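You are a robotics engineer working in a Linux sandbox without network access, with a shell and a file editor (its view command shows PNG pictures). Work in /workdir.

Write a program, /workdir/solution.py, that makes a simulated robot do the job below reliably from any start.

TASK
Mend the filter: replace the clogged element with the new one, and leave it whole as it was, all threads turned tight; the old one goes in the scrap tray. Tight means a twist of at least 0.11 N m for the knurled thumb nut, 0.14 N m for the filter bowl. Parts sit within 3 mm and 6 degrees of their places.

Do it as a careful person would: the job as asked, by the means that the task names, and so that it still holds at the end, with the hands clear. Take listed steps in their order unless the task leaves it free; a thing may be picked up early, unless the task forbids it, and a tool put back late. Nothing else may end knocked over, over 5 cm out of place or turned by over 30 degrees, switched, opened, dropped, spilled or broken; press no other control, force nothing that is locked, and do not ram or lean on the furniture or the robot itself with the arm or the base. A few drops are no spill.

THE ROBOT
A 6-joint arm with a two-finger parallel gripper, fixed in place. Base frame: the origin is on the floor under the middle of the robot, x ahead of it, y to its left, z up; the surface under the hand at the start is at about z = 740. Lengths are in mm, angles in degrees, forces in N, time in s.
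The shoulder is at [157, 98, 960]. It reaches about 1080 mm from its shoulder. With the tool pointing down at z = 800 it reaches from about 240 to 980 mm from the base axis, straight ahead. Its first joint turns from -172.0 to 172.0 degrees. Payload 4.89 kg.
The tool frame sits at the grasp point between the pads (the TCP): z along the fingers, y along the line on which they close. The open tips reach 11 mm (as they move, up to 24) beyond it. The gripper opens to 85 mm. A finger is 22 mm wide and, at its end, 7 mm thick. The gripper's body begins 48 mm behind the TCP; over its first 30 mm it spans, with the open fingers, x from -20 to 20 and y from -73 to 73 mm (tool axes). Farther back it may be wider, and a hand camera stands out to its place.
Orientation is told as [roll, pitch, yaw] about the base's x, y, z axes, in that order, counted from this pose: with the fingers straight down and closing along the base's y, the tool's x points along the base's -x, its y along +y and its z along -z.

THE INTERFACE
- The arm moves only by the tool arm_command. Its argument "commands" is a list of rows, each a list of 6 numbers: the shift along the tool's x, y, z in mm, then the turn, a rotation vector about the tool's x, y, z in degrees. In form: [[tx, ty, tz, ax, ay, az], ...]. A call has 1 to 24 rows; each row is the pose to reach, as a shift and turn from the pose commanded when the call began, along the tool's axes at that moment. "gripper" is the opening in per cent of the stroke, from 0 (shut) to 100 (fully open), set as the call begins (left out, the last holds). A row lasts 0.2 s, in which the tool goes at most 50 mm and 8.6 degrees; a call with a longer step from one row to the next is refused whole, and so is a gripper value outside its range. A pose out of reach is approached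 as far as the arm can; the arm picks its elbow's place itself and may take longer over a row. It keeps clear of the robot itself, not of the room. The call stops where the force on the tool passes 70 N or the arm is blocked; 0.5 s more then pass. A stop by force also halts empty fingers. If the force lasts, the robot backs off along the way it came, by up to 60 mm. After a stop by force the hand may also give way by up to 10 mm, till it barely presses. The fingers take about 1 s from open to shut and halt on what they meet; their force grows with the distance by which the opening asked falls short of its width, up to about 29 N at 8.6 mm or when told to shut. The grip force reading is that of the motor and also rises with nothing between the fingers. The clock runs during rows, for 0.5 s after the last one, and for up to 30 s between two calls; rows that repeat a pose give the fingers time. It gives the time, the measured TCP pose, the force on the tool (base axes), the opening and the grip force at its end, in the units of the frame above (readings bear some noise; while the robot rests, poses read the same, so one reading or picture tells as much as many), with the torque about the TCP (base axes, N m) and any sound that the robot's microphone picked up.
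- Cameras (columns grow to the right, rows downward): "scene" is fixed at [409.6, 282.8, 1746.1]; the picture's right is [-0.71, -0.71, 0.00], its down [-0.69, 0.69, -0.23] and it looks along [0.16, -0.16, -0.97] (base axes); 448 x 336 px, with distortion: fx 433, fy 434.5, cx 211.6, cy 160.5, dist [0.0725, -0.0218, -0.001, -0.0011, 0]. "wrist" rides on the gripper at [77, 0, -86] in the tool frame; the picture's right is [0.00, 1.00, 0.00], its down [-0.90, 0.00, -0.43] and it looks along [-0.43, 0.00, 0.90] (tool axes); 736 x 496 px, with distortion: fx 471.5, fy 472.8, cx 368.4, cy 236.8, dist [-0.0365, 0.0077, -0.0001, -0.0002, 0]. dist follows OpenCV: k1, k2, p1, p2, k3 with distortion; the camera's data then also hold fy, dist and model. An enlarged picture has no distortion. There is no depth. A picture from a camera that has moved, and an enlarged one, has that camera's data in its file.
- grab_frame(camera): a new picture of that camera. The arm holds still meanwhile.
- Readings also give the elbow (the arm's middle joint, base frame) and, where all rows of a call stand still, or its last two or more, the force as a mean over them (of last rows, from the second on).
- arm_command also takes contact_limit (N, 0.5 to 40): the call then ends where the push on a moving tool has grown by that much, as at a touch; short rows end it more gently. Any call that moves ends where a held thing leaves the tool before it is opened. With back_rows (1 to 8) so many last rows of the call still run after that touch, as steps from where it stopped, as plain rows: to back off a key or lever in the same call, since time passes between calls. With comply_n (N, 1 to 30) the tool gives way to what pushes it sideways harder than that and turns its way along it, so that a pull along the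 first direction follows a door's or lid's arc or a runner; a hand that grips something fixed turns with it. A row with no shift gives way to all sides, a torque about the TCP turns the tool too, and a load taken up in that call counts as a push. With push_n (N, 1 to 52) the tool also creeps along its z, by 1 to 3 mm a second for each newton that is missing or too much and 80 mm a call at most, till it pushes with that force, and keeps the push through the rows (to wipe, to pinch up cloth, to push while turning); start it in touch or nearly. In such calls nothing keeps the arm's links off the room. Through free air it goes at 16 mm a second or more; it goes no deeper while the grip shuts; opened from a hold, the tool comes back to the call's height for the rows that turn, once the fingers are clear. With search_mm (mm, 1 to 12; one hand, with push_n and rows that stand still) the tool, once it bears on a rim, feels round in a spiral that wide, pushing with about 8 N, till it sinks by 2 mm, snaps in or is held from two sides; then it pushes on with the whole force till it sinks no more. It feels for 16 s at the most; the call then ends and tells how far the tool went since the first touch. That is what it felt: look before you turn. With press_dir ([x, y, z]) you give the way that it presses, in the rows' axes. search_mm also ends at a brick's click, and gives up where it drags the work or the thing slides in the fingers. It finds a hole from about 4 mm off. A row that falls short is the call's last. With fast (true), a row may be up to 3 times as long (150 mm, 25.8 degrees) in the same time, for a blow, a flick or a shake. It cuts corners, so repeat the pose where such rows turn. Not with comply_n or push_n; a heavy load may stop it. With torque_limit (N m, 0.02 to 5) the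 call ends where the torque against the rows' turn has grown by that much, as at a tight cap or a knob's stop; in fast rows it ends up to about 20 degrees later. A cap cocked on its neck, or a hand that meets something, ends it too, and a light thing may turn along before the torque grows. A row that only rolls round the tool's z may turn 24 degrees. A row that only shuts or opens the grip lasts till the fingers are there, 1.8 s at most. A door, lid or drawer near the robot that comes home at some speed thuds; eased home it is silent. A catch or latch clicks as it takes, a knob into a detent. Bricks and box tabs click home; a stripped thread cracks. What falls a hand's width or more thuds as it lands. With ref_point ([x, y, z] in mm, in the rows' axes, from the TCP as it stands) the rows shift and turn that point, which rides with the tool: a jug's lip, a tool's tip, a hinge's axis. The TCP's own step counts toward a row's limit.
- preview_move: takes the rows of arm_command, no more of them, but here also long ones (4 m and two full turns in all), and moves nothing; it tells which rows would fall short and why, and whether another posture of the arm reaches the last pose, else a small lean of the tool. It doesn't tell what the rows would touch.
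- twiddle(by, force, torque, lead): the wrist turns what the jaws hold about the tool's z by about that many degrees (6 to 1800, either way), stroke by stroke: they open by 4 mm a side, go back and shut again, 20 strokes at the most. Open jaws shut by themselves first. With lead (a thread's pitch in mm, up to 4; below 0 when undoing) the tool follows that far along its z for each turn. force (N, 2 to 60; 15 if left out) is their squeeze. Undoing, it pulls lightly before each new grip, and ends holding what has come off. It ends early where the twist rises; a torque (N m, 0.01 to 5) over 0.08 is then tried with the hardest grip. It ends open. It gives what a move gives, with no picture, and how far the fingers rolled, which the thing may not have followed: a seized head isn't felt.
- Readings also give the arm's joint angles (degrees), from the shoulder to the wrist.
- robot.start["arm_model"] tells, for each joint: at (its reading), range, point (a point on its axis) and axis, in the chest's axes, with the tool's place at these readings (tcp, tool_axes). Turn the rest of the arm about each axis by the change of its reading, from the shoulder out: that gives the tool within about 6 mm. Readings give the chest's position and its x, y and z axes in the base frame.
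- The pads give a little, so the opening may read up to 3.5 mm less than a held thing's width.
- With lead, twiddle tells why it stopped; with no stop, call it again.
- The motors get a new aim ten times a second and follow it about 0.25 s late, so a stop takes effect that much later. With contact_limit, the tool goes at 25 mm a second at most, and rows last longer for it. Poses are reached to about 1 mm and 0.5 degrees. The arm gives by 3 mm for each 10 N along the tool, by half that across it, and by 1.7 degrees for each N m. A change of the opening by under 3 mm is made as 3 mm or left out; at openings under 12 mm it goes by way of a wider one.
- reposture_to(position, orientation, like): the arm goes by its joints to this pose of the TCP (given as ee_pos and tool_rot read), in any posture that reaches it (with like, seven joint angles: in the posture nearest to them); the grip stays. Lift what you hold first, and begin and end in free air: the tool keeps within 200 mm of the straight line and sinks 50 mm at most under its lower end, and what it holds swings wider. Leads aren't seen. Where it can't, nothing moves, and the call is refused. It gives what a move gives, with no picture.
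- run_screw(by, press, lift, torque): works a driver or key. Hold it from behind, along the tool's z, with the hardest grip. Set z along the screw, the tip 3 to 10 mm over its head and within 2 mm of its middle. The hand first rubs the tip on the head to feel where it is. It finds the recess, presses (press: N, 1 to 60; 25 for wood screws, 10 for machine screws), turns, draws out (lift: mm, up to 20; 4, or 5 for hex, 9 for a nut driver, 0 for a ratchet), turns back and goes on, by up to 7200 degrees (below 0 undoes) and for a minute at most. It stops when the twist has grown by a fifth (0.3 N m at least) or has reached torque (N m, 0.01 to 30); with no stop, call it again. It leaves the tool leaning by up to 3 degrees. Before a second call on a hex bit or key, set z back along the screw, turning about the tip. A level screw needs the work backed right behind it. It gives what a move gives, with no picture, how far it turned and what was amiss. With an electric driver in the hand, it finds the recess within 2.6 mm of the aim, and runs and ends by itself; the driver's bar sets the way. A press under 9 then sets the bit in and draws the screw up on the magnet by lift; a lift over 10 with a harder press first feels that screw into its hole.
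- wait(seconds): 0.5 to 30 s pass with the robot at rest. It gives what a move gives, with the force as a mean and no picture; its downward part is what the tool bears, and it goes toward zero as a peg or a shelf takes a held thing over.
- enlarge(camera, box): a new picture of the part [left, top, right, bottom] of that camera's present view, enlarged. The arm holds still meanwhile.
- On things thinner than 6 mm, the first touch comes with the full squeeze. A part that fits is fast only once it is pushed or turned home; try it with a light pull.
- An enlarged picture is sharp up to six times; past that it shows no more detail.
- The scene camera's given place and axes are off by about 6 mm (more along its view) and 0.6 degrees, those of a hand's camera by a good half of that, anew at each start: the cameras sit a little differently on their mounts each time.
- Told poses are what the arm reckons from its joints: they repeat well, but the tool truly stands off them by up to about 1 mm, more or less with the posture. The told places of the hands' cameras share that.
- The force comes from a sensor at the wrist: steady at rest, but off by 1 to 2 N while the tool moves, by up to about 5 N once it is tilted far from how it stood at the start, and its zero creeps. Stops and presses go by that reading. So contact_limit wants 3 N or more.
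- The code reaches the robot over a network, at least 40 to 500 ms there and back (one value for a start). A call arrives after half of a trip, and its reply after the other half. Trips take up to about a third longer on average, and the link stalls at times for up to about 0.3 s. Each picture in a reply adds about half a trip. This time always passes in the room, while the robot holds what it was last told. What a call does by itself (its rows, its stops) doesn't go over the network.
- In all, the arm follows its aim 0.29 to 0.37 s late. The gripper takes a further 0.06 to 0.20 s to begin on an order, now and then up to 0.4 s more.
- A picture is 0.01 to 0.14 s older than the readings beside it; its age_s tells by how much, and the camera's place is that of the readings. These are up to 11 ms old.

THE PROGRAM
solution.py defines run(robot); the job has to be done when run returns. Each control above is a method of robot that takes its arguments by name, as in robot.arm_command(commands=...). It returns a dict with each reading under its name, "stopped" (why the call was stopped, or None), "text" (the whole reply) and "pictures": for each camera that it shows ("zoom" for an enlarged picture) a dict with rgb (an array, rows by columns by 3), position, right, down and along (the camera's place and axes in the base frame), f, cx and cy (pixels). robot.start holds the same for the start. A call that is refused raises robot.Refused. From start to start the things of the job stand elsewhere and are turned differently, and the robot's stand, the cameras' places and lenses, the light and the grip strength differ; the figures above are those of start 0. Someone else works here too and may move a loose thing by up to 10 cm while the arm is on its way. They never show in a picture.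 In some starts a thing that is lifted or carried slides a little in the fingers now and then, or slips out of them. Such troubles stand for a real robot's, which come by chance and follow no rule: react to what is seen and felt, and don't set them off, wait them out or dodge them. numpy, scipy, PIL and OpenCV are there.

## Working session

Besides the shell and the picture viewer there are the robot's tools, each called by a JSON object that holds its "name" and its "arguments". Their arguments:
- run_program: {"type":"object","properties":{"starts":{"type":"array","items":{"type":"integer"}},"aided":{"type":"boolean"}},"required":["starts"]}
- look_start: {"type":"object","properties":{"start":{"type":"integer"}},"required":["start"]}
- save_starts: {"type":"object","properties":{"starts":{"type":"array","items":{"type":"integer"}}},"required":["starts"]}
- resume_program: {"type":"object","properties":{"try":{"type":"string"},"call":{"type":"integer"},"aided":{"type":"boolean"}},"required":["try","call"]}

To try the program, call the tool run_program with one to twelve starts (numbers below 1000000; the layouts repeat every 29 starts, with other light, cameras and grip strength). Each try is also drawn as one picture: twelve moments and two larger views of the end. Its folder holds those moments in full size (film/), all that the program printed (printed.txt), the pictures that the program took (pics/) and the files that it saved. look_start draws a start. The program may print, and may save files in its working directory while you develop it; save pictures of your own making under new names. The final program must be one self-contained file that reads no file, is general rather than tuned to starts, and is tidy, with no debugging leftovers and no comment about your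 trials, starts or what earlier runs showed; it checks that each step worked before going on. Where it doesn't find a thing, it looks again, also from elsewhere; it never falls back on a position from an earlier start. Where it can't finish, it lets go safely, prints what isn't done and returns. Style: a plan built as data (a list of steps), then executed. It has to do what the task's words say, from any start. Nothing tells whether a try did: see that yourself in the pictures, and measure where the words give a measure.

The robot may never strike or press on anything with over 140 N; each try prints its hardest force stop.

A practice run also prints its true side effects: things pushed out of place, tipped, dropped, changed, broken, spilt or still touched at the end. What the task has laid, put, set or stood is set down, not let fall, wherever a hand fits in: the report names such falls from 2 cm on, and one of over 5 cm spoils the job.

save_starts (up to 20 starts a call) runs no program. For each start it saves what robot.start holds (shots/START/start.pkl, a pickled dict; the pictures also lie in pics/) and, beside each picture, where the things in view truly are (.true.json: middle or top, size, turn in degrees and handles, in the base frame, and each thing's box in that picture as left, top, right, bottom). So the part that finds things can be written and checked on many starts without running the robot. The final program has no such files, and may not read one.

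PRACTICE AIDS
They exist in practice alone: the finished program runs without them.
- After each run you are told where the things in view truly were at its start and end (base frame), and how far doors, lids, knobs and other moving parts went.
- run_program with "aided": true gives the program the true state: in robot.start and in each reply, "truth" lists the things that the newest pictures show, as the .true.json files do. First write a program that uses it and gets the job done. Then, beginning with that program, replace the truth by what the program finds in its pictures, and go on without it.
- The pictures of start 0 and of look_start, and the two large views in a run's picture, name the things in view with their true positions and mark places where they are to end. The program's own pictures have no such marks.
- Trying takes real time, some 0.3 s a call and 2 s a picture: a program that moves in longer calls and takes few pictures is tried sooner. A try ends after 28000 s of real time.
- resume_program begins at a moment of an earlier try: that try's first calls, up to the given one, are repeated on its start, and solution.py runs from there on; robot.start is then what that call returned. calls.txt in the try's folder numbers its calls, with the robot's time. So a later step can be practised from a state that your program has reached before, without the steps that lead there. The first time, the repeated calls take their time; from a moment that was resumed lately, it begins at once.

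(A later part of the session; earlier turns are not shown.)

```bash
cd /workdir; cat mk.sh; ls dev; wc -l dev/p*.py; cat dev/p0_head.py dev/p1_arm.py
```

```text
#!/bin/bash
# usage: mk.sh [extra files]   builds solution.py
cd /workdir/dev; cat p0_head.py p1_arm.py p2_shapes.py p3_vision.py p4_bench.py p5_job.py p6_plan.py "$@" > ../solution.py; python -m py_compile ../solution.py && wc -l ../solution.py
base.py
cam.py
data.py
e1.py
ed.py
lib1.py
mkres.py
mont.py
off.py
p0_head.py
p1_arm.py
p2_shapes.py
p3_vision.py
p4_bench.py
p5_job.py
p6_plan.py
res.py
sf2.py
sf3.py
sf4.py
shapefit.py
spy.py
stats.pkl
t0.py
t1.py
t10.py
t11.py
t12.py
t13.py
t14.py
t2.py
t3.py
t4.py
t5.py
t6.py
t7.py
t8.py
t9.py
tv.py
v1.py
x1.py
   96 dev/p0_head.py
  178 dev/p1_arm.py
  194 dev/p2_shapes.py
  185 dev/p3_vision.py
  169 dev/p4_bench.py
  529 dev/p5_job.py
   46 dev/p6_plan.py
 1397 total
"""Replace the clogged element of a bowl filter.

The filter comes apart from the top (guard, bowl, thumb nut, baffle, element) onto its
service board, and goes together again the other way round. Things are found by colour in
the hand camera's pictures and measured by laying the edges of simple solids over them.
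PLAN, at the end, lists the steps. Lengths are in mm, angles in degrees.
"""
import itertools
from dataclasses import dataclass, field, replace

import cv2
import numpy as np
from scipy.spatial import ConvexHull
from scipy.spatial.transform import Rotation

TABLE = 740.0
UP = np.array([0.0, 0.0, 1.0])
TOOL_DOWN = np.diag([-1.0, 1.0, -1.0])


class Trouble(Exception):
    """A step did not work out."""


class Slipped(Trouble):
    """The part in the hand is no longer there."""


# ---------------------------------------------------------------- geometry

def turn(axes, degrees):
    return Rotation.from_euler(axes, degrees, degrees=True).as_matrix()


def spin(vector):
    return Rotation.from_rotvec(vector).as_matrix()


def tool_axes(yaw, pitch=0.0):
    """Tool axes for a heading and a lean; a lean below zero lowers the hand camera."""
    return turn("yz", [pitch, yaw]) @ TOOL_DOWN


def at_height(point, z):
    return np.array([point[0], point[1], z], float)


def flat_distance(a, b):
    return float(np.hypot(a[0] - b[0], a[1] - b[1]))


def heading(vector):
    return float(np.degrees(np.arctan2(vector[1], vector[0])))


def wrap(angle):
    return (angle + 180.0) % 360.0 - 180.0


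def unit(vector):
    return vector / np.maximum(np.linalg.norm(vector, axis=-1, keepdims=True), 1e-9)


def grid(*ranges):
    return np.array(list(itertools.product(*ranges)), float)


def steps_within(reach, step):
    return step * np.arange(-(reach // step), reach // step + 1)


@dataclass
class Pose:
    origin: np.ndarray
    axes: np.ndarray = field(default_factory=lambda: np.eye(3))

    def __call__(self, points):
        return self.origin + np.asarray(points, float) @ self.axes.T

    def __matmul__(self, other):
        return Pose(self(other.origin), self.axes @ other.axes)

    def local(self, points):
        return (np.asarray(points, float) - self.origin) @ self.axes

    @property
    def inverse(self):
        return Pose(-self.origin @ self.axes, self.axes.T)

    @property
    def axis(self):
        return self.axes[:, 2]

    @property
    def tilt(self):
        return float(np.degrees(np.arccos(np.clip(self.axes[2, 2], -1, 1))))


# ---------------------------------------------------------------- the arm

STROKE = 85.0
GIVE = np.array([0.15, 0.15, 0.3])          # mm per newton, tool axes
MAX_ROWS = 24
WRIST_END = 160.0                           # how far the last joint is rolled either way
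SWING_CENTRE = np.array([60.0, 0.0, 960.0])
WRIST_LINKS = (133.5, 100.0, 242.0)         # from the forearm to the TCP: sideways, onward, along the tool
ARM_REACH = 811.0                           # upper arm and forearm, nearly stretched


def tip_reach(opening):
    """How far the fingertips stand beyond the TCP."""
    return float(np.interp(opening, [0, 22, 28, 36, 46, 56, 70, 85],
                           [23.8, 24.1, 23.7, 23.0, 21.7, 19.8, 16.3, 11.0]))


def finger_boxes(opening):
    """The fingers and their links as boxes in the tool frame: the ranges of x, y and z."""
    tip, half = tip_reach(opening), opening / 2
    return [((-x, x), (side * inner, side * outer), (back, front))
            for side in (-1, 1)
            for x, inner, outer, back, front in ((11, half, half + 8, tip - 19, tip),
                                                 (11, half, half + 15, tip - 38, tip - 19),
                                                 (18, half, half + 27, tip - 52, tip - 38),
                                                 (20, half + 4, min(half + 42, 73), -48, tip - 52))]


def hand_points(opening):
    """Points that fill the fingers, the gripper's body, its camera and the wrist, in the tool frame."""
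    half = min(opening / 2 + 42, 73)
    boxes = finger_boxes(opening) + [((-20, 20), (-half, half), (-78, -48)), ((-38, 38), (-38, 38), (-150, -78)),
                                     ((55, 98), (-30, 30), (-110, -72)), ((-50, 50), (-50, 50), (-290, -150))]
    return np.vstack([grid(*(np.linspace(a, b, 2 + int(abs(b - a) / (8 if box[2][1] > -48 else 20))) for a, b in box))
                      for box in boxes])


def spare_reach(hand):
    """How much farther the arm could stretch than it has to for this pose."""
    sideways, onward, along = WRIST_LINKS
    wrist = hand([0, 0, -along]) - SWING_CENTRE
    swing = np.arctan2(wrist[1], wrist[0]) - np.arcsin(sideways / max(np.hypot(*wrist[:2]), sideways))
    side = np.array([-np.sin(swing), np.cos(swing), 0.0])
    return ARM_REACH - float(np.linalg.norm(wrist - sideways * side - onward * unit(np.cross(hand.axis, side))))


@dataclass
class Aim:
    """A pose of the tool, as the moves take it."""
    point: np.ndarray
    yaw: float = 0.0
    pitch: float = 0.0

    @property
    def hand(self):
        return Pose(self.point, tool_axes(self.yaw, self.pitch))

    def at(self, z):
        return replace(self, point=at_height(self.point, z))

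    def raised(self, rise):
        return self.at(self.point[2] + rise)

    def unlikeness(self, other):
        """Millimetres and degrees by which two poses differ, added up."""
        return np.linalg.norm(self.point - other.point) + abs(wrap(self.yaw - other.yaw)) + abs(self.pitch - other.pitch)

    def within_reach(self):
        """The same pose, drawn toward the robot if it has to be."""
        aim, inward = self, unit(at_height(SWING_CENTRE - self.point, 0))
        for _ in range(3):
            aim = replace(aim, point=aim.point + max(0.0, -spare_reach(aim.hand)) * inward)
        return aim


class Arm:
    """Absolute moves on top of arm_command, which takes steps from the commanded pose."""

    def __init__(self, robot):
        self.robot = robot
        self.reading = robot.start
        self.held_width = None
        self.tare()
        self.commanded = self.hand

    @property
    def hand(self):
        return Pose(np.array(self.reading["ee_pos"], float), turn("xyz", self.reading["tool_rot"]) @ TOOL_DOWN)

    @property
    def opening(self):
        return self.reading["gripper_width"]

    @property
    def raw_force(self):
        return np.array(self.reading.get("mean force", self.reading["contact_force"]), float)

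    @property
    def force(self):
        return self.raw_force - self.zero

    @property
    def twist(self):
        return self.reading["torque"][2]

    @property
    def wrist(self):
        return self.reading["joint angles"][-1]

    @property
    def aim(self):
        """The commanded pose; its heading counts on past half a turn, as the wrist joint does."""
        rough = self.reading["joint angles"][0] - self.wrist
        yaw = rough + wrap(heading(self.commanded.axes[:, 1]) - 90.0 - rough)
        along = turn("z", -yaw) @ self.commanded.axis
        return Aim(self.commanded.origin, yaw, float(np.degrees(np.arctan2(-along[0], -along[2]))))

    def yaw_for_wrist(self, point, wrist):
        """About which heading the tool has at `point` when the wrist joint stands at this angle."""
        swing = wrap(heading(point - SWING_CENTRE) - heading(self.hand.origin - SWING_CENTRE))
        return self.reading["joint angles"][0] + swing - wrist

    def tare(self):
        self.zero = self.raw_force

    def send(self, rows, opening=None, **options):
        """Run rows and keep track of the commanded pose. True if something stopped them."""
        if opening is not None:
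            options["gripper"] = float(np.clip(100.0 * opening / STROKE, 0, 100))
            self.held_width = None if opening else self.held_width
        rows = np.array(rows, float)
        self.reading = self.robot.arm_command(commands=rows.tolist(), **options)
        stopped, hand = self.reading["stopped"], self.hand
        asked = self.commanded @ Pose(rows[-1, :3], spin(np.radians(rows[-1, 3:])))
        load = self.force @ hand.axes
        loaded = np.linalg.norm(load) > 1.5 and hand.axis[2] < -0.99
        felt = hand(-GIVE * load * loaded)
        trust = 1.0 if stopped or "push_n" in options or np.linalg.norm(felt - asked.origin) > 3 else 0.5
        lag = Rotation.from_matrix(asked.axes.T @ hand.axes).as_rotvec()
        self.commanded = Pose(asked.origin + trust * (felt - asked.origin), asked.axes @ spin(trust * lag))
        if self.held_width and (self.opening < self.held_width - 6.0 or "left the tool" in (stopped or "")):
            self.held_width = None
            raise Slipped("it slipped out of the fingers")
        return bool(stopped)

    def move(self, goal, step=40.0, rest=0, **options):
        """Go to a pose as straight as the reach allows, in rows of `step` mm. True if something stopped it."""
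        start = self.aim
        shift, swing, lean = goal.point - start.point, goal.yaw - start.yaw, goal.pitch - start.pitch
        count = int(np.ceil(max(np.linalg.norm(shift) / step, np.hypot(swing, lean) / 7.6, 1)))
        way = [Aim(start.point + share * shift, start.yaw + share * swing, start.pitch + share * lean).within_reach()
               for share in np.minimum(np.arange(1, count + rest + 1) / count, 1)]
        for done in range(0, len(way), MAX_ROWS):
            rows = [self.commanded.inverse @ aim.hand for aim in way[done:done + MAX_ROWS]]
            rows = [[*row.origin, *Rotation.from_matrix(row.axes).as_rotvec(degrees=True)] for row in rows]
            if self.send(rows, **options):
                return True
        return False

    def wriggle(self):
        """Press lightly downward and feel round till what is held sinks off the rim on which it bears."""
        self.send([[0] * 6] * 2, push_n=4.0, search_mm=3.0, press_dir=(-UP @ self.commanded.axes).tolist())

    def grip(self, opening):
        self.send([[0] * 6], opening=opening)

    def roll(self, degrees, lead=0.0, step=23.0, about=(0.0, 0.0), **options):
        """Turn about a line along the tool (above zero: anticlockwise from above), as on a thread."""
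        about = at_height(about, 0)
        count = int(np.ceil(max(abs(degrees) / step, 1)))
        for done in range(0, count, MAX_ROWS - 1):
            angles = degrees / count * np.arange(1, min(count - done, MAX_ROWS - 1) + 1)
            rows = [[*(about - turn("z", -angle) @ about - lead * angle / 360 * UP), 0, 0, -angle] for angle in angles]
            if self.send([[0] * 6] * ("opening" in options and not done) + rows, **options):
                return True
        return False
```

```bash
cd /workdir; cat dev/p2_shapes.py dev/p3_vision.py
```

```text
# ---------------------------------------------------------------- the things

def circle(radius, z, centre=(0.0, 0.0)):
    angle = np.linspace(0, 2 * np.pi, int(20 + 1.6 * radius), endpoint=False)
    cos, sin = np.cos(angle), np.sin(angle)
    return (np.stack([centre[0] + radius * cos, centre[1] + radius * sin, 0 * angle + z], 1),
            np.stack([-sin, cos, 0 * angle], 1))


def line(a, b, spacing):
    a, b = np.array(a, float), np.array(b, float)
    count = max(3, int(np.linalg.norm(b - a) / spacing))
    return a + np.outer((np.arange(count) + 0.5) / count, b - a), np.tile(unit(b - a), (count, 1))


@dataclass
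class Tube:
    """A cylinder on the z axis; each end may have a round hole, the upper rim a bevel."""
    radius: float
    low: float
    high: float
    holes: tuple = (0.0, 0.0)
    bevel: float = 0.0
    clear: bool = False

    def edges(self, eye):
        shoulder = self.high - self.bevel
        curves = [circle(self.radius, self.low), circle(self.radius, shoulder)]
        if self.bevel:
            curves.append(circle(self.radius - self.bevel, self.high))
        away = np.hypot(eye[0], eye[1])
        for hole, z, side in zip(self.holes, (self.low, self.high), (-1, 1)):
            if hole and side * (eye[2] - z) > 0.15 * away:
                curves.append(circle(hole, z))
        if away > 1.2 * self.radius:
            for side in (-1, 1):
                angle = np.arctan2(eye[1], eye[0]) + side * np.arccos(self.radius / away)
                x, y = self.radius * np.cos(angle), self.radius * np.sin(angle)
                curves.append(line((x, y, self.low), (x, y, shoulder), 3.0))
        return curves

    def distance(self, points):
        """Roughly how far points lie outside; below zero inside."""
        beside, above = np.hypot(points[..., 0], points[..., 1]) - self.radius, points[..., 2] - self.high
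        return np.maximum.reduce([beside, above, self.low - points[..., 2], (beside + above + self.bevel) / 2])


@dataclass
class Block:
    """A box about the z axis, with rounded corners and round marks (x, y, radius) on top; or just its walls."""
    length: float
    width: float
    low: float
    high: float
    corner: float = 3.0
    marks: tuple = ()
    wall: float = np.inf
    clear: bool = False

    def edges(self, eye):
        x, y, c = self.length / 2, self.width / 2, self.corner
        curves = [circle(radius, self.high, centre) for *centre, radius in self.marks]
        for z, side in itertools.product((self.low, self.high), (-1, 1)):
            curves += [line((c - x, side * y, z), (x - c, side * y, z), 3.0),
                       line((side * x, c - y, z), (side * x, y - c, z), 3.0)]
        return curves

    def beside(self, points):
        return (np.abs(points[..., :2]) - [self.length / 2, self.width / 2]).max(-1)

    def distance(self, points):
        beside, z = self.beside(points), points[..., 2]
        return np.maximum.reduce([beside, -beside - self.wall, self.low - z, z - self.high])


SIGHT_STEPS = np.array([1.0, 2.5, 5, 9, 14, 20, 28, 38, 50, 64, 80, 100, 125])


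def visible_edges(shape, eye, screens=()):
    """Points and tangents of a shape's edges that can be seen from `eye`, all in its own frame."""
    curves = [curve for solid in shape for curve in solid.edges(eye)]
    points, tangents = (np.vstack(column) for column in zip(*curves))
    sight = points[:, None] + SIGHT_STEPS[:, None] * unit(eye - points)[:, None]
    seen = np.ones(len(points), bool)
    for solid in (*shape, *screens):
        if not solid.clear:
            seen &= solid.distance(sight).min(1) > -0.1
    return points[seen], tangents[seen]


@dataclass(eq=False)
class Thing:
    """Something to be found. It is spotted by a patch of `colour`, `size` across, at `mark`.

    A colour is red and blue against green, and lightness, all as logarithms of their ratio
    to the table's; `tolerance` is how much each may differ.
    """
    name: str
    shape: tuple
    colour: tuple
    tolerance: tuple
    mark: tuple
    size: float

    def attitudes(self):
        """The ways in which it may rest, each with the height of its origin."""
        return [(turn("z", yaw), 0.0) for yaw in range(-180, 180, 6)]


@dataclass(eq=False)
class Part(Thing):
    """A round part of the filter, with its origin in the middle of its foot."""
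    seat: float = 0.0           # height of its foot over the table when it is fitted
    hold: float = 0.0           # height of the TCP over its foot when it is held
    pocket: tuple = ()          # its place on the board
    two_ended: bool = True      # either end may be the foot
    lead: float = 0.0           # its thread's pitch
    catch: float = 0.0          # how far above the seat its thread or snap begins to bear
    tight: float = 0.0          # the least twist that counts as tight, N m

    @property
    def radius(self):
        return max(solid.radius for solid in self.shape)

    @property
    def height(self):
        return max(solid.high for solid in self.shape)

    @property
    def wall(self):
        """The height up to which it has its full width."""
        return max(solid.high - solid.bevel for solid in self.shape if solid.radius == self.radius)

    @property
    def middle(self):
        return self.height / 2 * UP

    @property
    def gape(self):
        """The opening with which the fingers go round it."""
        return 2 * self.radius + 14

    def ends(self, pose):
        """A pose, and the one in which the other end is the foot."""
        return [pose, pose @ Pose(self.height * UP, turn("y", 180))]

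    def attitudes(self):
        headings = range(-90, 90 if self.two_ended else 270, 15)
        return [(np.eye(3), 0.0)] + [(turn("yz", [90, yaw]), self.radius) for yaw in headings]


POCKETS = {"guard": (-70, 40, 29.5), "bowl": (0, 40, 26), "baffle": (-70, -40, 19.5), "nut": (-5, -40, 12.5),
           "front": (65, -40, 15.5), "rear": (65, 40, 15.5)}
POCKET_DEPTH = 2.0
BLUE = dict(colour=(-0.72, 0.57, -0.7), tolerance=(0.25, 0.16, 0.5))
ROD = Tube(3, 46, 112)
PORTS = Block(106, 18, 19, 37)
ELEMENT = dict(shape=(Tube(14, 0, 37.8, (8.8, 8.8)),), mark=(0, 0, 19), size=28, seat=56, hold=38)

SCREWS = tuple((x, y, 5.2) for x in (-54.3, 54.3) for y in (-39.3, 39.3))
HEAD = Thing("filter head", (Block(127.5, 97.4, 11, 12, 3, SCREWS), Block(60.5, 60.5, 12, 46, 4)),
             mark=(48, 0, 28), size=9, **BLUE)
BOARD = Thing("service board", (Block(220, 160, 0, 14, 9, tuple(POCKETS.values())),),
              (-0.43, 0.12, -0.48), (0.08, 0.05, 0.3), (0, 0, 14), 170)
TRAY = Thing("scrap tray", (Block(110, 110, 0, 25, 7),), (0.55, -0.48, -0.25), (0.12, 0.18, 0.35), (0, 0, 12), 110)
GUARD = Part("bowl guard", (Tube(28, 0, 84.2, (25, 6.8), 3),), (-0.04, 0.05, -0.65), (0.05, 0.05, 0.3), (0, 0, 42), 56,
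             seat=46, hold=64, pocket=POCKETS["guard"], two_ended=False, catch=1.5)
BOWL = Part("filter bowl", (Tube(4.4, 78.8, 92.7, bevel=0.9), Tube(24.8, 0, 7.4, clear=True),
                            Tube(24.8, 7.4, 62.6, clear=True), Tube(23.2, 76.7, 76.8, clear=True)),
            (-0.1, 0.08, -2.0), (0.25, 0.25, 0.5), (0, 0, 85), 10,
            seat=46, hold=66, pocket=POCKETS["nut"], two_ended=False, lead=1.5, catch=3.9, tight=0.14)
NUT = Part("thumb nut", (Tube(10.7, 1.2, 13, (3.8, 3.8)),), (0.17, -0.48, -0.7), (0.08, 0.15, 0.7), (0, 0, 8), 22,
           seat=105, hold=27, pocket=POCKETS["rear"], lead=1.0, catch=6.2, tight=0.11)
BAFFLE = Part("baffle", (Tube(17.9, 1.4, 11, (3.4, 3.4)),), mark=(0, 0, 8), size=36,
              seat=94, hold=26, pocket=POCKETS["baffle"], **BLUE)
OLD = Part("clogged element", colour=(0.23, -0.26, -1.15), tolerance=(0.1, 0.1, 0.55), **ELEMENT)
NEW = Part("new element", colour=(0.025, -0.05, 0.2), tolerance=(0.03, 0.028, 0.3),
           pocket=POCKETS["front"], **ELEMENT)
LEAFLET_WIDTH = 420.0
LEAFLET_SIDE = ((0, 0), (195, 0), (96, 266))        # the corners of its stand: how far back, how high
FLOORS = {BOARD: 14.0, TRAY: 4.0, HEAD: 12.0}
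TRAY_WALLS = replace(TRAY.shape[0], wall=4.0)


def rims(shape):
    return np.vstack([points for solid in shape for points, _ in solid.edges(np.zeros(3))])


def stacked(parts):
    """The solids of parts that are fitted, in the head's frame."""
    return tuple(replace(solid, low=solid.low + part.seat, high=solid.high + part.seat)
                 for part in parts for solid in part.shape)


# ---------------------------------------------------------------- seeing

MOUNT_SPREAD = np.array([3.0, 3.0, 3.0, 0.006, 0.006, 0.006])


def camera_pose(picture):
    return Pose(np.array(picture["position"], float),
                np.array([picture["right"], picture["down"], picture["along"]], float).T)


class View:
    """A picture with its camera; `mount` corrects how the camera sits (3 shifts, 3 turns)."""

    def __init__(self, picture, mount, hand, opening):
        self.told = camera_pose(picture)
        self.hand = hand
        self.set_mount(mount)
        self.focus = np.array([picture["f"], picture.get("fy", picture["f"])])
        self.centre = np.array([picture["cx"], picture["cy"]])
        self.lens = np.array(picture.get("dist", np.zeros(5)), float)
        self.rgb = cv2.GaussianBlur(picture["rgb"].astype(np.float32), (0, 0), 0.9)
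        self.tone = np.sqrt(self.rgb + 8.0)
        dx, dy = (cv2.Sobel(self.tone, cv2.CV_32F, *order, scale=0.125) for order in ((1, 0), (0, 1)))
        self.tensor = np.dstack([(dx * dx).sum(2), (dx * dy).sum(2), (dy * dy).sum(2)])
        self.noise = max(float(np.median(self.tensor[..., 0] + self.tensor[..., 2])), 1e-3)
        self.free = np.ones(self.rgb.shape[:2], np.uint8)
        for box in finger_boxes(opening):
            self.hide(hand(grid(*box)))

    def set_mount(self, mount):
        self.camera = Pose(self.told(mount[:3]), self.told.axes @ spin(mount[3:]))

    def hide(self, corners):
        hull = cv2.convexHull(self.pixels(corners).round().astype(np.int32))
        cv2.fillConvexPoly(self.free, hull, 0)
        cv2.polylines(self.free, [hull], True, 0, 9)

    def pixels(self, points):
        local = self.camera.local(points)
        flat = np.clip(local[..., :2] / np.maximum(local[..., 2:], 1.0), -1.5, 1.5)
        x, y = flat[..., 0], flat[..., 1]
        k1, k2, p1, p2, k3 = self.lens
        r = x * x + y * y
        scale = 1 + r * (k1 + r * (k2 + r * k3))
        bent = np.stack([x * scale + 2 * p1 * x * y + p2 * (r + 2 * x * x),
                         y * scale + p1 * (r + 2 * y * y) + 2 * p2 * x * y], -1)
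        return bent * self.focus + self.centre

    def along_sight(self, point, z):
        """Where the line of sight through a point meets the height z."""
        ray = point - self.camera.origin
        return self.camera.origin + ray * (z - self.camera.origin[2]) / ray[2]

    def scale_at(self, point):
        """Pixels per mm."""
        return self.focus[0] / max(self.camera.local(point)[2], 1.0)

    @staticmethod
    def sample(image, pixels):
        places = pixels.astype(np.float32).reshape(-1, pixels.shape[-2], 2)
        found = cv2.remap(image, places, None, cv2.INTER_LINEAR, borderMode=cv2.BORDER_CONSTANT)
        return found.reshape(pixels.shape[:-1] + image.shape[2:])

    def shows(self, points):
        pixels = self.pixels(points)
        inside = ((pixels > 3) & (pixels < np.array(self.free.shape[::-1]) - 4)).all(-1)
        return inside & (self.sample(self.free, pixels) > 0)

    def outline(self, shape, pose, screens=()):
        """Visible edge points, their pixels and normals there, and the share that is in the picture."""
        points, tangents = visible_edges(shape, pose.local(self.camera.origin), screens)
        points, tangents = pose(points), tangents @ pose.axes.T
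        shown = self.shows(points)
        points, tangents = points[shown], tangents[shown]
        pixels = self.pixels(points)
        normals = unit(self.pixels(points + 0.1 * tangents) - pixels)[:, ::-1] * [1, -1]
        return points, pixels, normals, float(shown.mean())

    def edge_support(self, pixels, normals, tensor):
        """From 0 to 1: how clearly an edge runs through each pixel across its normal."""
        xx, xy, yy = np.moveaxis(self.sample(tensor, pixels), -1, 0)
        nx, ny = normals.T
        across = nx * nx * xx + 2 * nx * ny * xy + ny * ny * yy
        return (across / (xx + yy + 4 * self.noise)).clip(0, 1) ** 2

    def nearest_edges(self, pixels, normals, reach):
        """Offset along each normal to the likeliest edge within reach, and its weight."""
        steps = np.arange(-reach - 1.0, reach + 1.01, 0.5)
        tones = self.sample(self.tone, pixels[:, None] + steps[:, None] * normals[:, None])
        energy = ((tones[:, 2:] - tones[:, :-2]) ** 2).sum(2)
        steps = steps[1:-1]
        peaks = (energy[:, 1:-1] >= energy[:, :-2]) & (energy[:, 1:-1] > energy[:, 2:])
        merit = peaks * energy[:, 1:-1] ** 0.25 * np.exp(-0.7 * (steps[1:-1] / reach) ** 2)
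        best = merit.argmax(1) + 1
        before, peak, after = (np.sqrt(energy[np.arange(len(best)), best + k]) for k in (-1, 0, 1))
        nudge = 0.25 * (before - after) / np.minimum(before - 2 * peak + after, -1e-9)
        weight = peaks.any(1) * peak ** 2 / (peak ** 2 + 8 * self.noise)
        return steps[best] + nudge.clip(-0.5, 0.5), weight

    def match(self, shape, pose, screens=()):
        """From 0 to 1: how well the shape's edges show in the picture."""
        _, pixels, normals, share = self.outline(shape, pose, screens)
        if share < 0.25:
            return 0.0
        return float(self.edge_support(pixels, normals, self.tensor).mean()) * min(1.0, share / 0.5)

    def likeness(self, thing, pixels, table_colour, slack=1):
        """From 0 to 1: how much these pixels have the thing's colour; `slack` allows more for the lighting."""
        ratio = np.log((self.sample(self.rgb, pixels) + 6) / (table_colour + 6))
        colour = np.stack([ratio[..., 0] - ratio[..., 1], ratio[..., 2] - ratio[..., 1], ratio.mean(-1)], -1)
        unlike = (((colour - thing.colour) / thing.tolerance) ** 2 / [slack, slack, slack ** 2]).sum(-1)
        return np.exp(-unlike / 2).astype(np.float32) * self.sample(self.free, pixels)

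    def plan(self, z, cells=200):
        """A level grid of points over what the picture shows, and its spacing."""
        middle = self.along_sight(self.camera([0, 0, 1]), z)
        spacing = 0.9 * np.linalg.norm(middle - self.camera.origin) / cells
        steps = spacing * np.arange(-cells, cells + 1)
        return middle + np.stack(np.broadcast_arrays(steps[:, None], steps, 0.0), -1), spacing

    def patches(self, thing, table_colour):
        """Places that have the colour of the thing's mark, the most distinct first."""
        plan, spacing = self.plan(TABLE + 20, 200 if thing.size < 50 else 70)
        likeness = self.likeness(thing, self.pixels(plan), table_colour)
        blur = thing.size / spacing / 3
        peaks = cv2.GaussianBlur(likeness, (0, 0), blur) - cv2.GaussianBlur(likeness, (0, 0), 3 * blur)
        tops = (peaks >= cv2.dilate(peaks, np.ones((2 * int(2 * blur) + 1,) * 2))) & (peaks > 0.03)
        return plan[tops][np.argsort(-peaks[tops])]

    def scan(self, shape, poses, reach, step, screens=()):
        """Shift each pose over a grid (`reach` along its own axes); the three that suit the edges best."""
        shifts = grid(*(steps_within(most, step) for most in reach))
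        blur = 0.3 * step * self.scale_at(poses[0].origin)
        tensor = cv2.GaussianBlur(self.tensor * self.free[..., None], (0, 0), blur)
        found = []
        for pose in poses:
            points, _, normals, share = self.outline(shape, pose, screens)
            if share > 0.2:
                some = slice(None, None, len(points) // 130 + 1)
                pixels = self.pixels(points[some] + (shifts @ pose.axes.T)[:, None])
                scores = self.edge_support(pixels, normals[some], tensor).mean(1)
                found.append((scores.max(), Pose(pose(shifts[scores.argmax()]), pose.axes)))
        return [pose for _, pose in sorted(found, key=lambda item: -item[0])[:3]]


def fit(shape, start, views, spread, reaches=(6, 4, 2.5, 2), screens=(), mount=None):
    """Move a shape till its edges lie on those of the pictures.

    `spread` tells how far it may be from `start`: mm along and degrees about its own axes.
    If `mount` is given, the camera's mounting is fitted too, in place.
    """
    spread = np.r_[spread[:3], np.radians(spread[3:]), MOUNT_SPREAD * (mount is not None)]
    stiffness = np.diag(1 / np.maximum(spread, 1e-6) ** 2)
    pose, own = start, start.axes
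    for reach in reaches:
        rows, gaps, weights = [], [], []
        for view in views:
            points, pixels, normals, _ = view.outline(shape, pose, screens)
            if len(points) < 8:
                continue
            gap, weight = view.nearest_edges(pixels, normals, reach)
            pull = np.stack([((view.pixels(points + 0.1 * axis) - pixels) * normals).sum(1) * 10
                             for axis in np.eye(3)], 1)
            camera = view.camera
            rows.append(np.hstack([pull @ own, np.cross(points - pose.origin, pull) @ own, -pull @ camera.axes,
                                   -np.cross(points - camera.origin, pull) @ camera.axes]))
            gaps.append(gap)
            weights.append(weight)
        if not rows:
            break
        rows, gaps, weights = np.vstack(rows), np.concatenate(gaps), np.concatenate(weights)
        moved = np.r_[start.local(pose.origin), Rotation.from_matrix(own.T @ pose.axes).as_rotvec(),
                      np.zeros(6) if mount is None else mount]
        change = np.zeros(12)
        for tolerance in (reach, reach / 2, reach / 3, reach / 4):
            trusted = rows.T * (0.5 * weights / (1 + ((gaps - rows @ change) / tolerance) ** 2) ** 2)
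            change = np.linalg.solve(trusted @ rows + stiffness, trusted @ gaps - stiffness @ moved)
        pose = Pose(pose.origin + own @ change[:3], spin(own @ change[3:6]) @ pose.axes)
        if mount is not None:
            mount += change[6:]
            for view in views:
                view.set_mount(mount)
    return pose
```

```bash
cd /workdir; cat dev/p4_bench.py
```

```text
# ---------------------------------------------------------------- the bench

SEEN = 0.42         # the least score at which a thing counts as found
SURE = 0.6          # the score above which nothing better is sought
LEVEL = (6, 6, 0, 0, 0, 6)


def spread_for(thing, pose):
    """How freely a thing that rests like this may be fitted."""
    if not isinstance(thing, Part):
        return LEVEL
    return (6, 6, 0.3, 0.3, 0.3, 0) if pose.tilt < 45 else (0.5, 6, 6, 12, 1, 0)


def refit(part, pose, views):
    """Measure a loose part in several pictures at once; if it lies, they also tell which end is which."""
    if pose.tilt < 45:
        return fit(part.shape, pose, views, (3, 3, 1, 1, 1, 0))
    fits = [fit(part.shape, end, views, (2, 3, 3, 8, 5, 0)) for end in part.ends(pose)[:2 - part.two_ended]]
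    return max(fits, key=lambda end: sum(view.match(part.shape, end) for view in views))


def leaflet_faces(paper):
    """The planes that bound the leaflet's stand, from the points of the table that its paper hides."""
    edges = []
    for axes in (turn("z", yaw) for yaw in range(-40, 41)):
        depth = paper @ axes[:, 0]
        counts, bounds = np.histogram(depth, np.arange(depth.min() - 14, depth.max() + 16, 2))
        contrast = np.convolve(counts, [1] * 7 + [-2] * 7, "valid")
        edges.append((contrast.max(), bounds[contrast.argmax() + 7], axes))
    _, front, axes = max(edges, key=lambda edge: edge[0])
    sides = paper[np.abs(paper @ axes[:, 0] - front - 7) < 7] @ axes[:, 1]
    unseen = max(LEAFLET_WIDTH - np.ptp(sides), 0)
    corners = [(front - 4 + back, side, TABLE + up) for back, up in LEAFLET_SIDE
               for side in (sides.min() - unseen, sides.max() + unseen)]
    return ConvexHull(corners @ axes.T).equations


def sight_line(point, eye):
    return point + np.outer(np.linspace(0, 1, 40), eye - point)


class Bench:
    """Where the things are, as far as the pictures have shown."""

    def __init__(self):
        self.places = {}
        self.fitted = [OLD, BAFFLE, NUT, BOWL, GUARD]
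        self.table_colour = None
        self.leaflet = np.array([[0.0, 0.0, 0.0, np.inf]])

    def take_in(self, views):
        """Learn the table's colour, and where the leaflet stands: it is the one large white area."""
        self.table_colour = np.median(np.vstack([view.rgb[view.free > 0] for view in views]), 0)
        paper = []
        for view in views:
            plan, spacing = view.plan(TABLE)
            white = cv2.blur(view.likeness(NEW, view.pixels(plan), self.table_colour), (3, 3)) > 0.5
            _, labels, stats, _ = cv2.connectedComponentsWithStats(white.astype(np.uint8))
            paper.append(plan[white & (stats[labels, cv2.CC_STAT_AREA] * spacing ** 2 > 3500)])
        paper = np.vstack(paper)
        if len(paper):
            self.leaflet = leaflet_faces(paper)

    def off_leaflet(self, points):
        return (points @ self.leaflet[:, :3].T + self.leaflet[:, 3]).max(-1)

    def seat_of(self, part):
        return self.places[HEAD] @ Pose(part.seat * UP)

    def ground(self, points, margin=0.0):
        """The height of the table under each point, or of what lies flat on it within the margin."""
        heights = np.full(len(points), TABLE)
        for thing in FLOORS.keys() & self.places.keys():
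            heights[thing.shape[0].beside(self.places[thing].local(points)) < margin] = TABLE + FLOORS[thing]
        return heights

    def resting(self, point, part):
        """Where a part's foot would be if it stood over this point."""
        spot = self.places[BOARD].local(point)
        sunk = any(flat_distance(spot, pocket) < pocket[2] - part.radius + 1.0 for pocket in POCKETS.values())
        return at_height(point, self.ground(point[None])[0] - POCKET_DEPTH * sunk)

    def score(self, thing, pose, view):
        """From 0 to 1: how well edges and colour agree with the thing being there.

        Its colour should stand out from what is round it, or at least be its own colour in some shade.
        """
        if thing is HEAD:
            return view.match(thing.shape, pose, stacked(self.fitted))
        rim = view.pixels(pose(rims(thing.shape[:1])))
        rim = cv2.convexHull(rim.astype(np.float32))[:, 0]
        middle = (rim.min(0) + rim.max(0)) / 2
        inside, outside, shaded = (view.likeness(thing, middle + scale * (rim - middle), self.table_colour, slack).mean()
                                   for scale, slack in ((0.8, 1), (1.5, 1), (0.8, 3)))
        colour = max(min((inside - outside) / 0.25, 1), 0.8 * min(shaded / 0.35, 1))
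        return view.match(thing.shape, pose) * float(colour)

    def settle(self, thing, guesses, view, reach):
        """The best fit within reach of some guessed poses, and its score."""
        screens = stacked(self.fitted) if thing is HEAD else ()
        found = [(0.0, guesses[0])]
        for standing in (True, False):
            alike = [pose for pose in guesses if (pose.tilt < 45) == standing]
            if alike:
                box = (reach, reach, 0) if standing else (0, reach, reach)
                for start in view.scan(thing.shape, alike, box, reach / 5, screens):
                    pose = fit(thing.shape, start, [view], spread_for(thing, start), screens=screens)
                    found.append((self.score(thing, pose, view), pose))
        return max(found, key=lambda item: item[0])

    def guesses_at(self, thing, patch, view):
        """The poses in which the thing would show its mark at this patch."""
        floors = {TABLE}
        if isinstance(thing, Part):
            floors = set(self.ground(patch + grid((-15, 0, 15), (-15, 0, 15), (0,))))
        return [Pose(view.along_sight(patch, floor + rest + (axes @ thing.mark)[2]) - axes @ thing.mark, axes)
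                for floor in floors for axes, rest in thing.attitudes()]

    def search(self, thing, view):
        """Look for a thing all over a picture: the score and pose of what is most like it."""
        patches = [patch for patch in view.patches(thing, self.table_colour)
                   if self.off_leaflet(sight_line(patch, view.camera.origin)).min() > 8
                   and spare_reach(Aim(patch).hand) > -150][:2 if thing.size > 100 else 5]
        found = [self.settle(thing, self.guesses_at(thing, patch, view), view, max(10.0, 0.22 * thing.size))
                 for patch in patches]
        return max(found, key=lambda item: item[0], default=(0.0, None))

    def sight(self, thing, view, least=SEEN):
        """Update a thing's place from a picture: where it was last, else anywhere. True if it shows."""
        score, pose = self.settle(thing, [self.places[thing]], view, 5.0) if thing in self.places else (0.0, None)
        if score < SURE:
            other_score, other_pose = self.search(thing, view)
            if other_score > score + 0.08:
                score, pose = other_score, other_pose
        if score >= least:
            self.places[thing] = pose
        return score >= least

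    def loose_parts(self):
        return [thing for thing in self.places if isinstance(thing, Part)]

    def room(self, points, ignored):
        """How near points come to anything. Fingers work close to the ground, so height over it counts more."""
        gaps = [6.0 + 4.0 * (points[:, 2] - self.ground(points, 2.0)), self.off_leaflet(points)]
        upright = {HEAD: (HEAD.shape[1], ROD, PORTS, *stacked(self.fitted)), TRAY: (TRAY_WALLS,), BOARD: ()}
        for thing, pose in self.places.items():
            if thing is not ignored:
                gaps += [solid.distance(pose.local(points)) for solid in upright.get(thing, thing.shape)]
        return float(np.min(gaps))

    def open_table(self):
        """Places on the table beyond the tray, in line with the filter and behind that."""
        head, tray = self.places[HEAD].origin, self.places[TRAY].origin
        away = np.sign(tray[1] - head[1])
        return [np.array([head[0] + back, tray[1] + away * along, TABLE])
                for back in (0, 90) for along in (150, 250, 350)]

    def spots(self, part):
        """Where a part might be stood, each with the thing by which that place is found.

        First come the board's pockets on whose rims it would not perch, beginning with its own.
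        """
        pockets = sorted(POCKETS.values(), key=lambda pocket: (pocket != part.pocket, pocket[2]))
        pockets = [pocket for pocket in pockets if abs(pocket[2] - part.radius - 0.25) > 1.0]
        return ([(BOARD, self.resting(self.places[BOARD](at_height(pocket, 0)), part)) for pocket in pockets]
                + [(TRAY, spot) for spot in self.open_table()])
```

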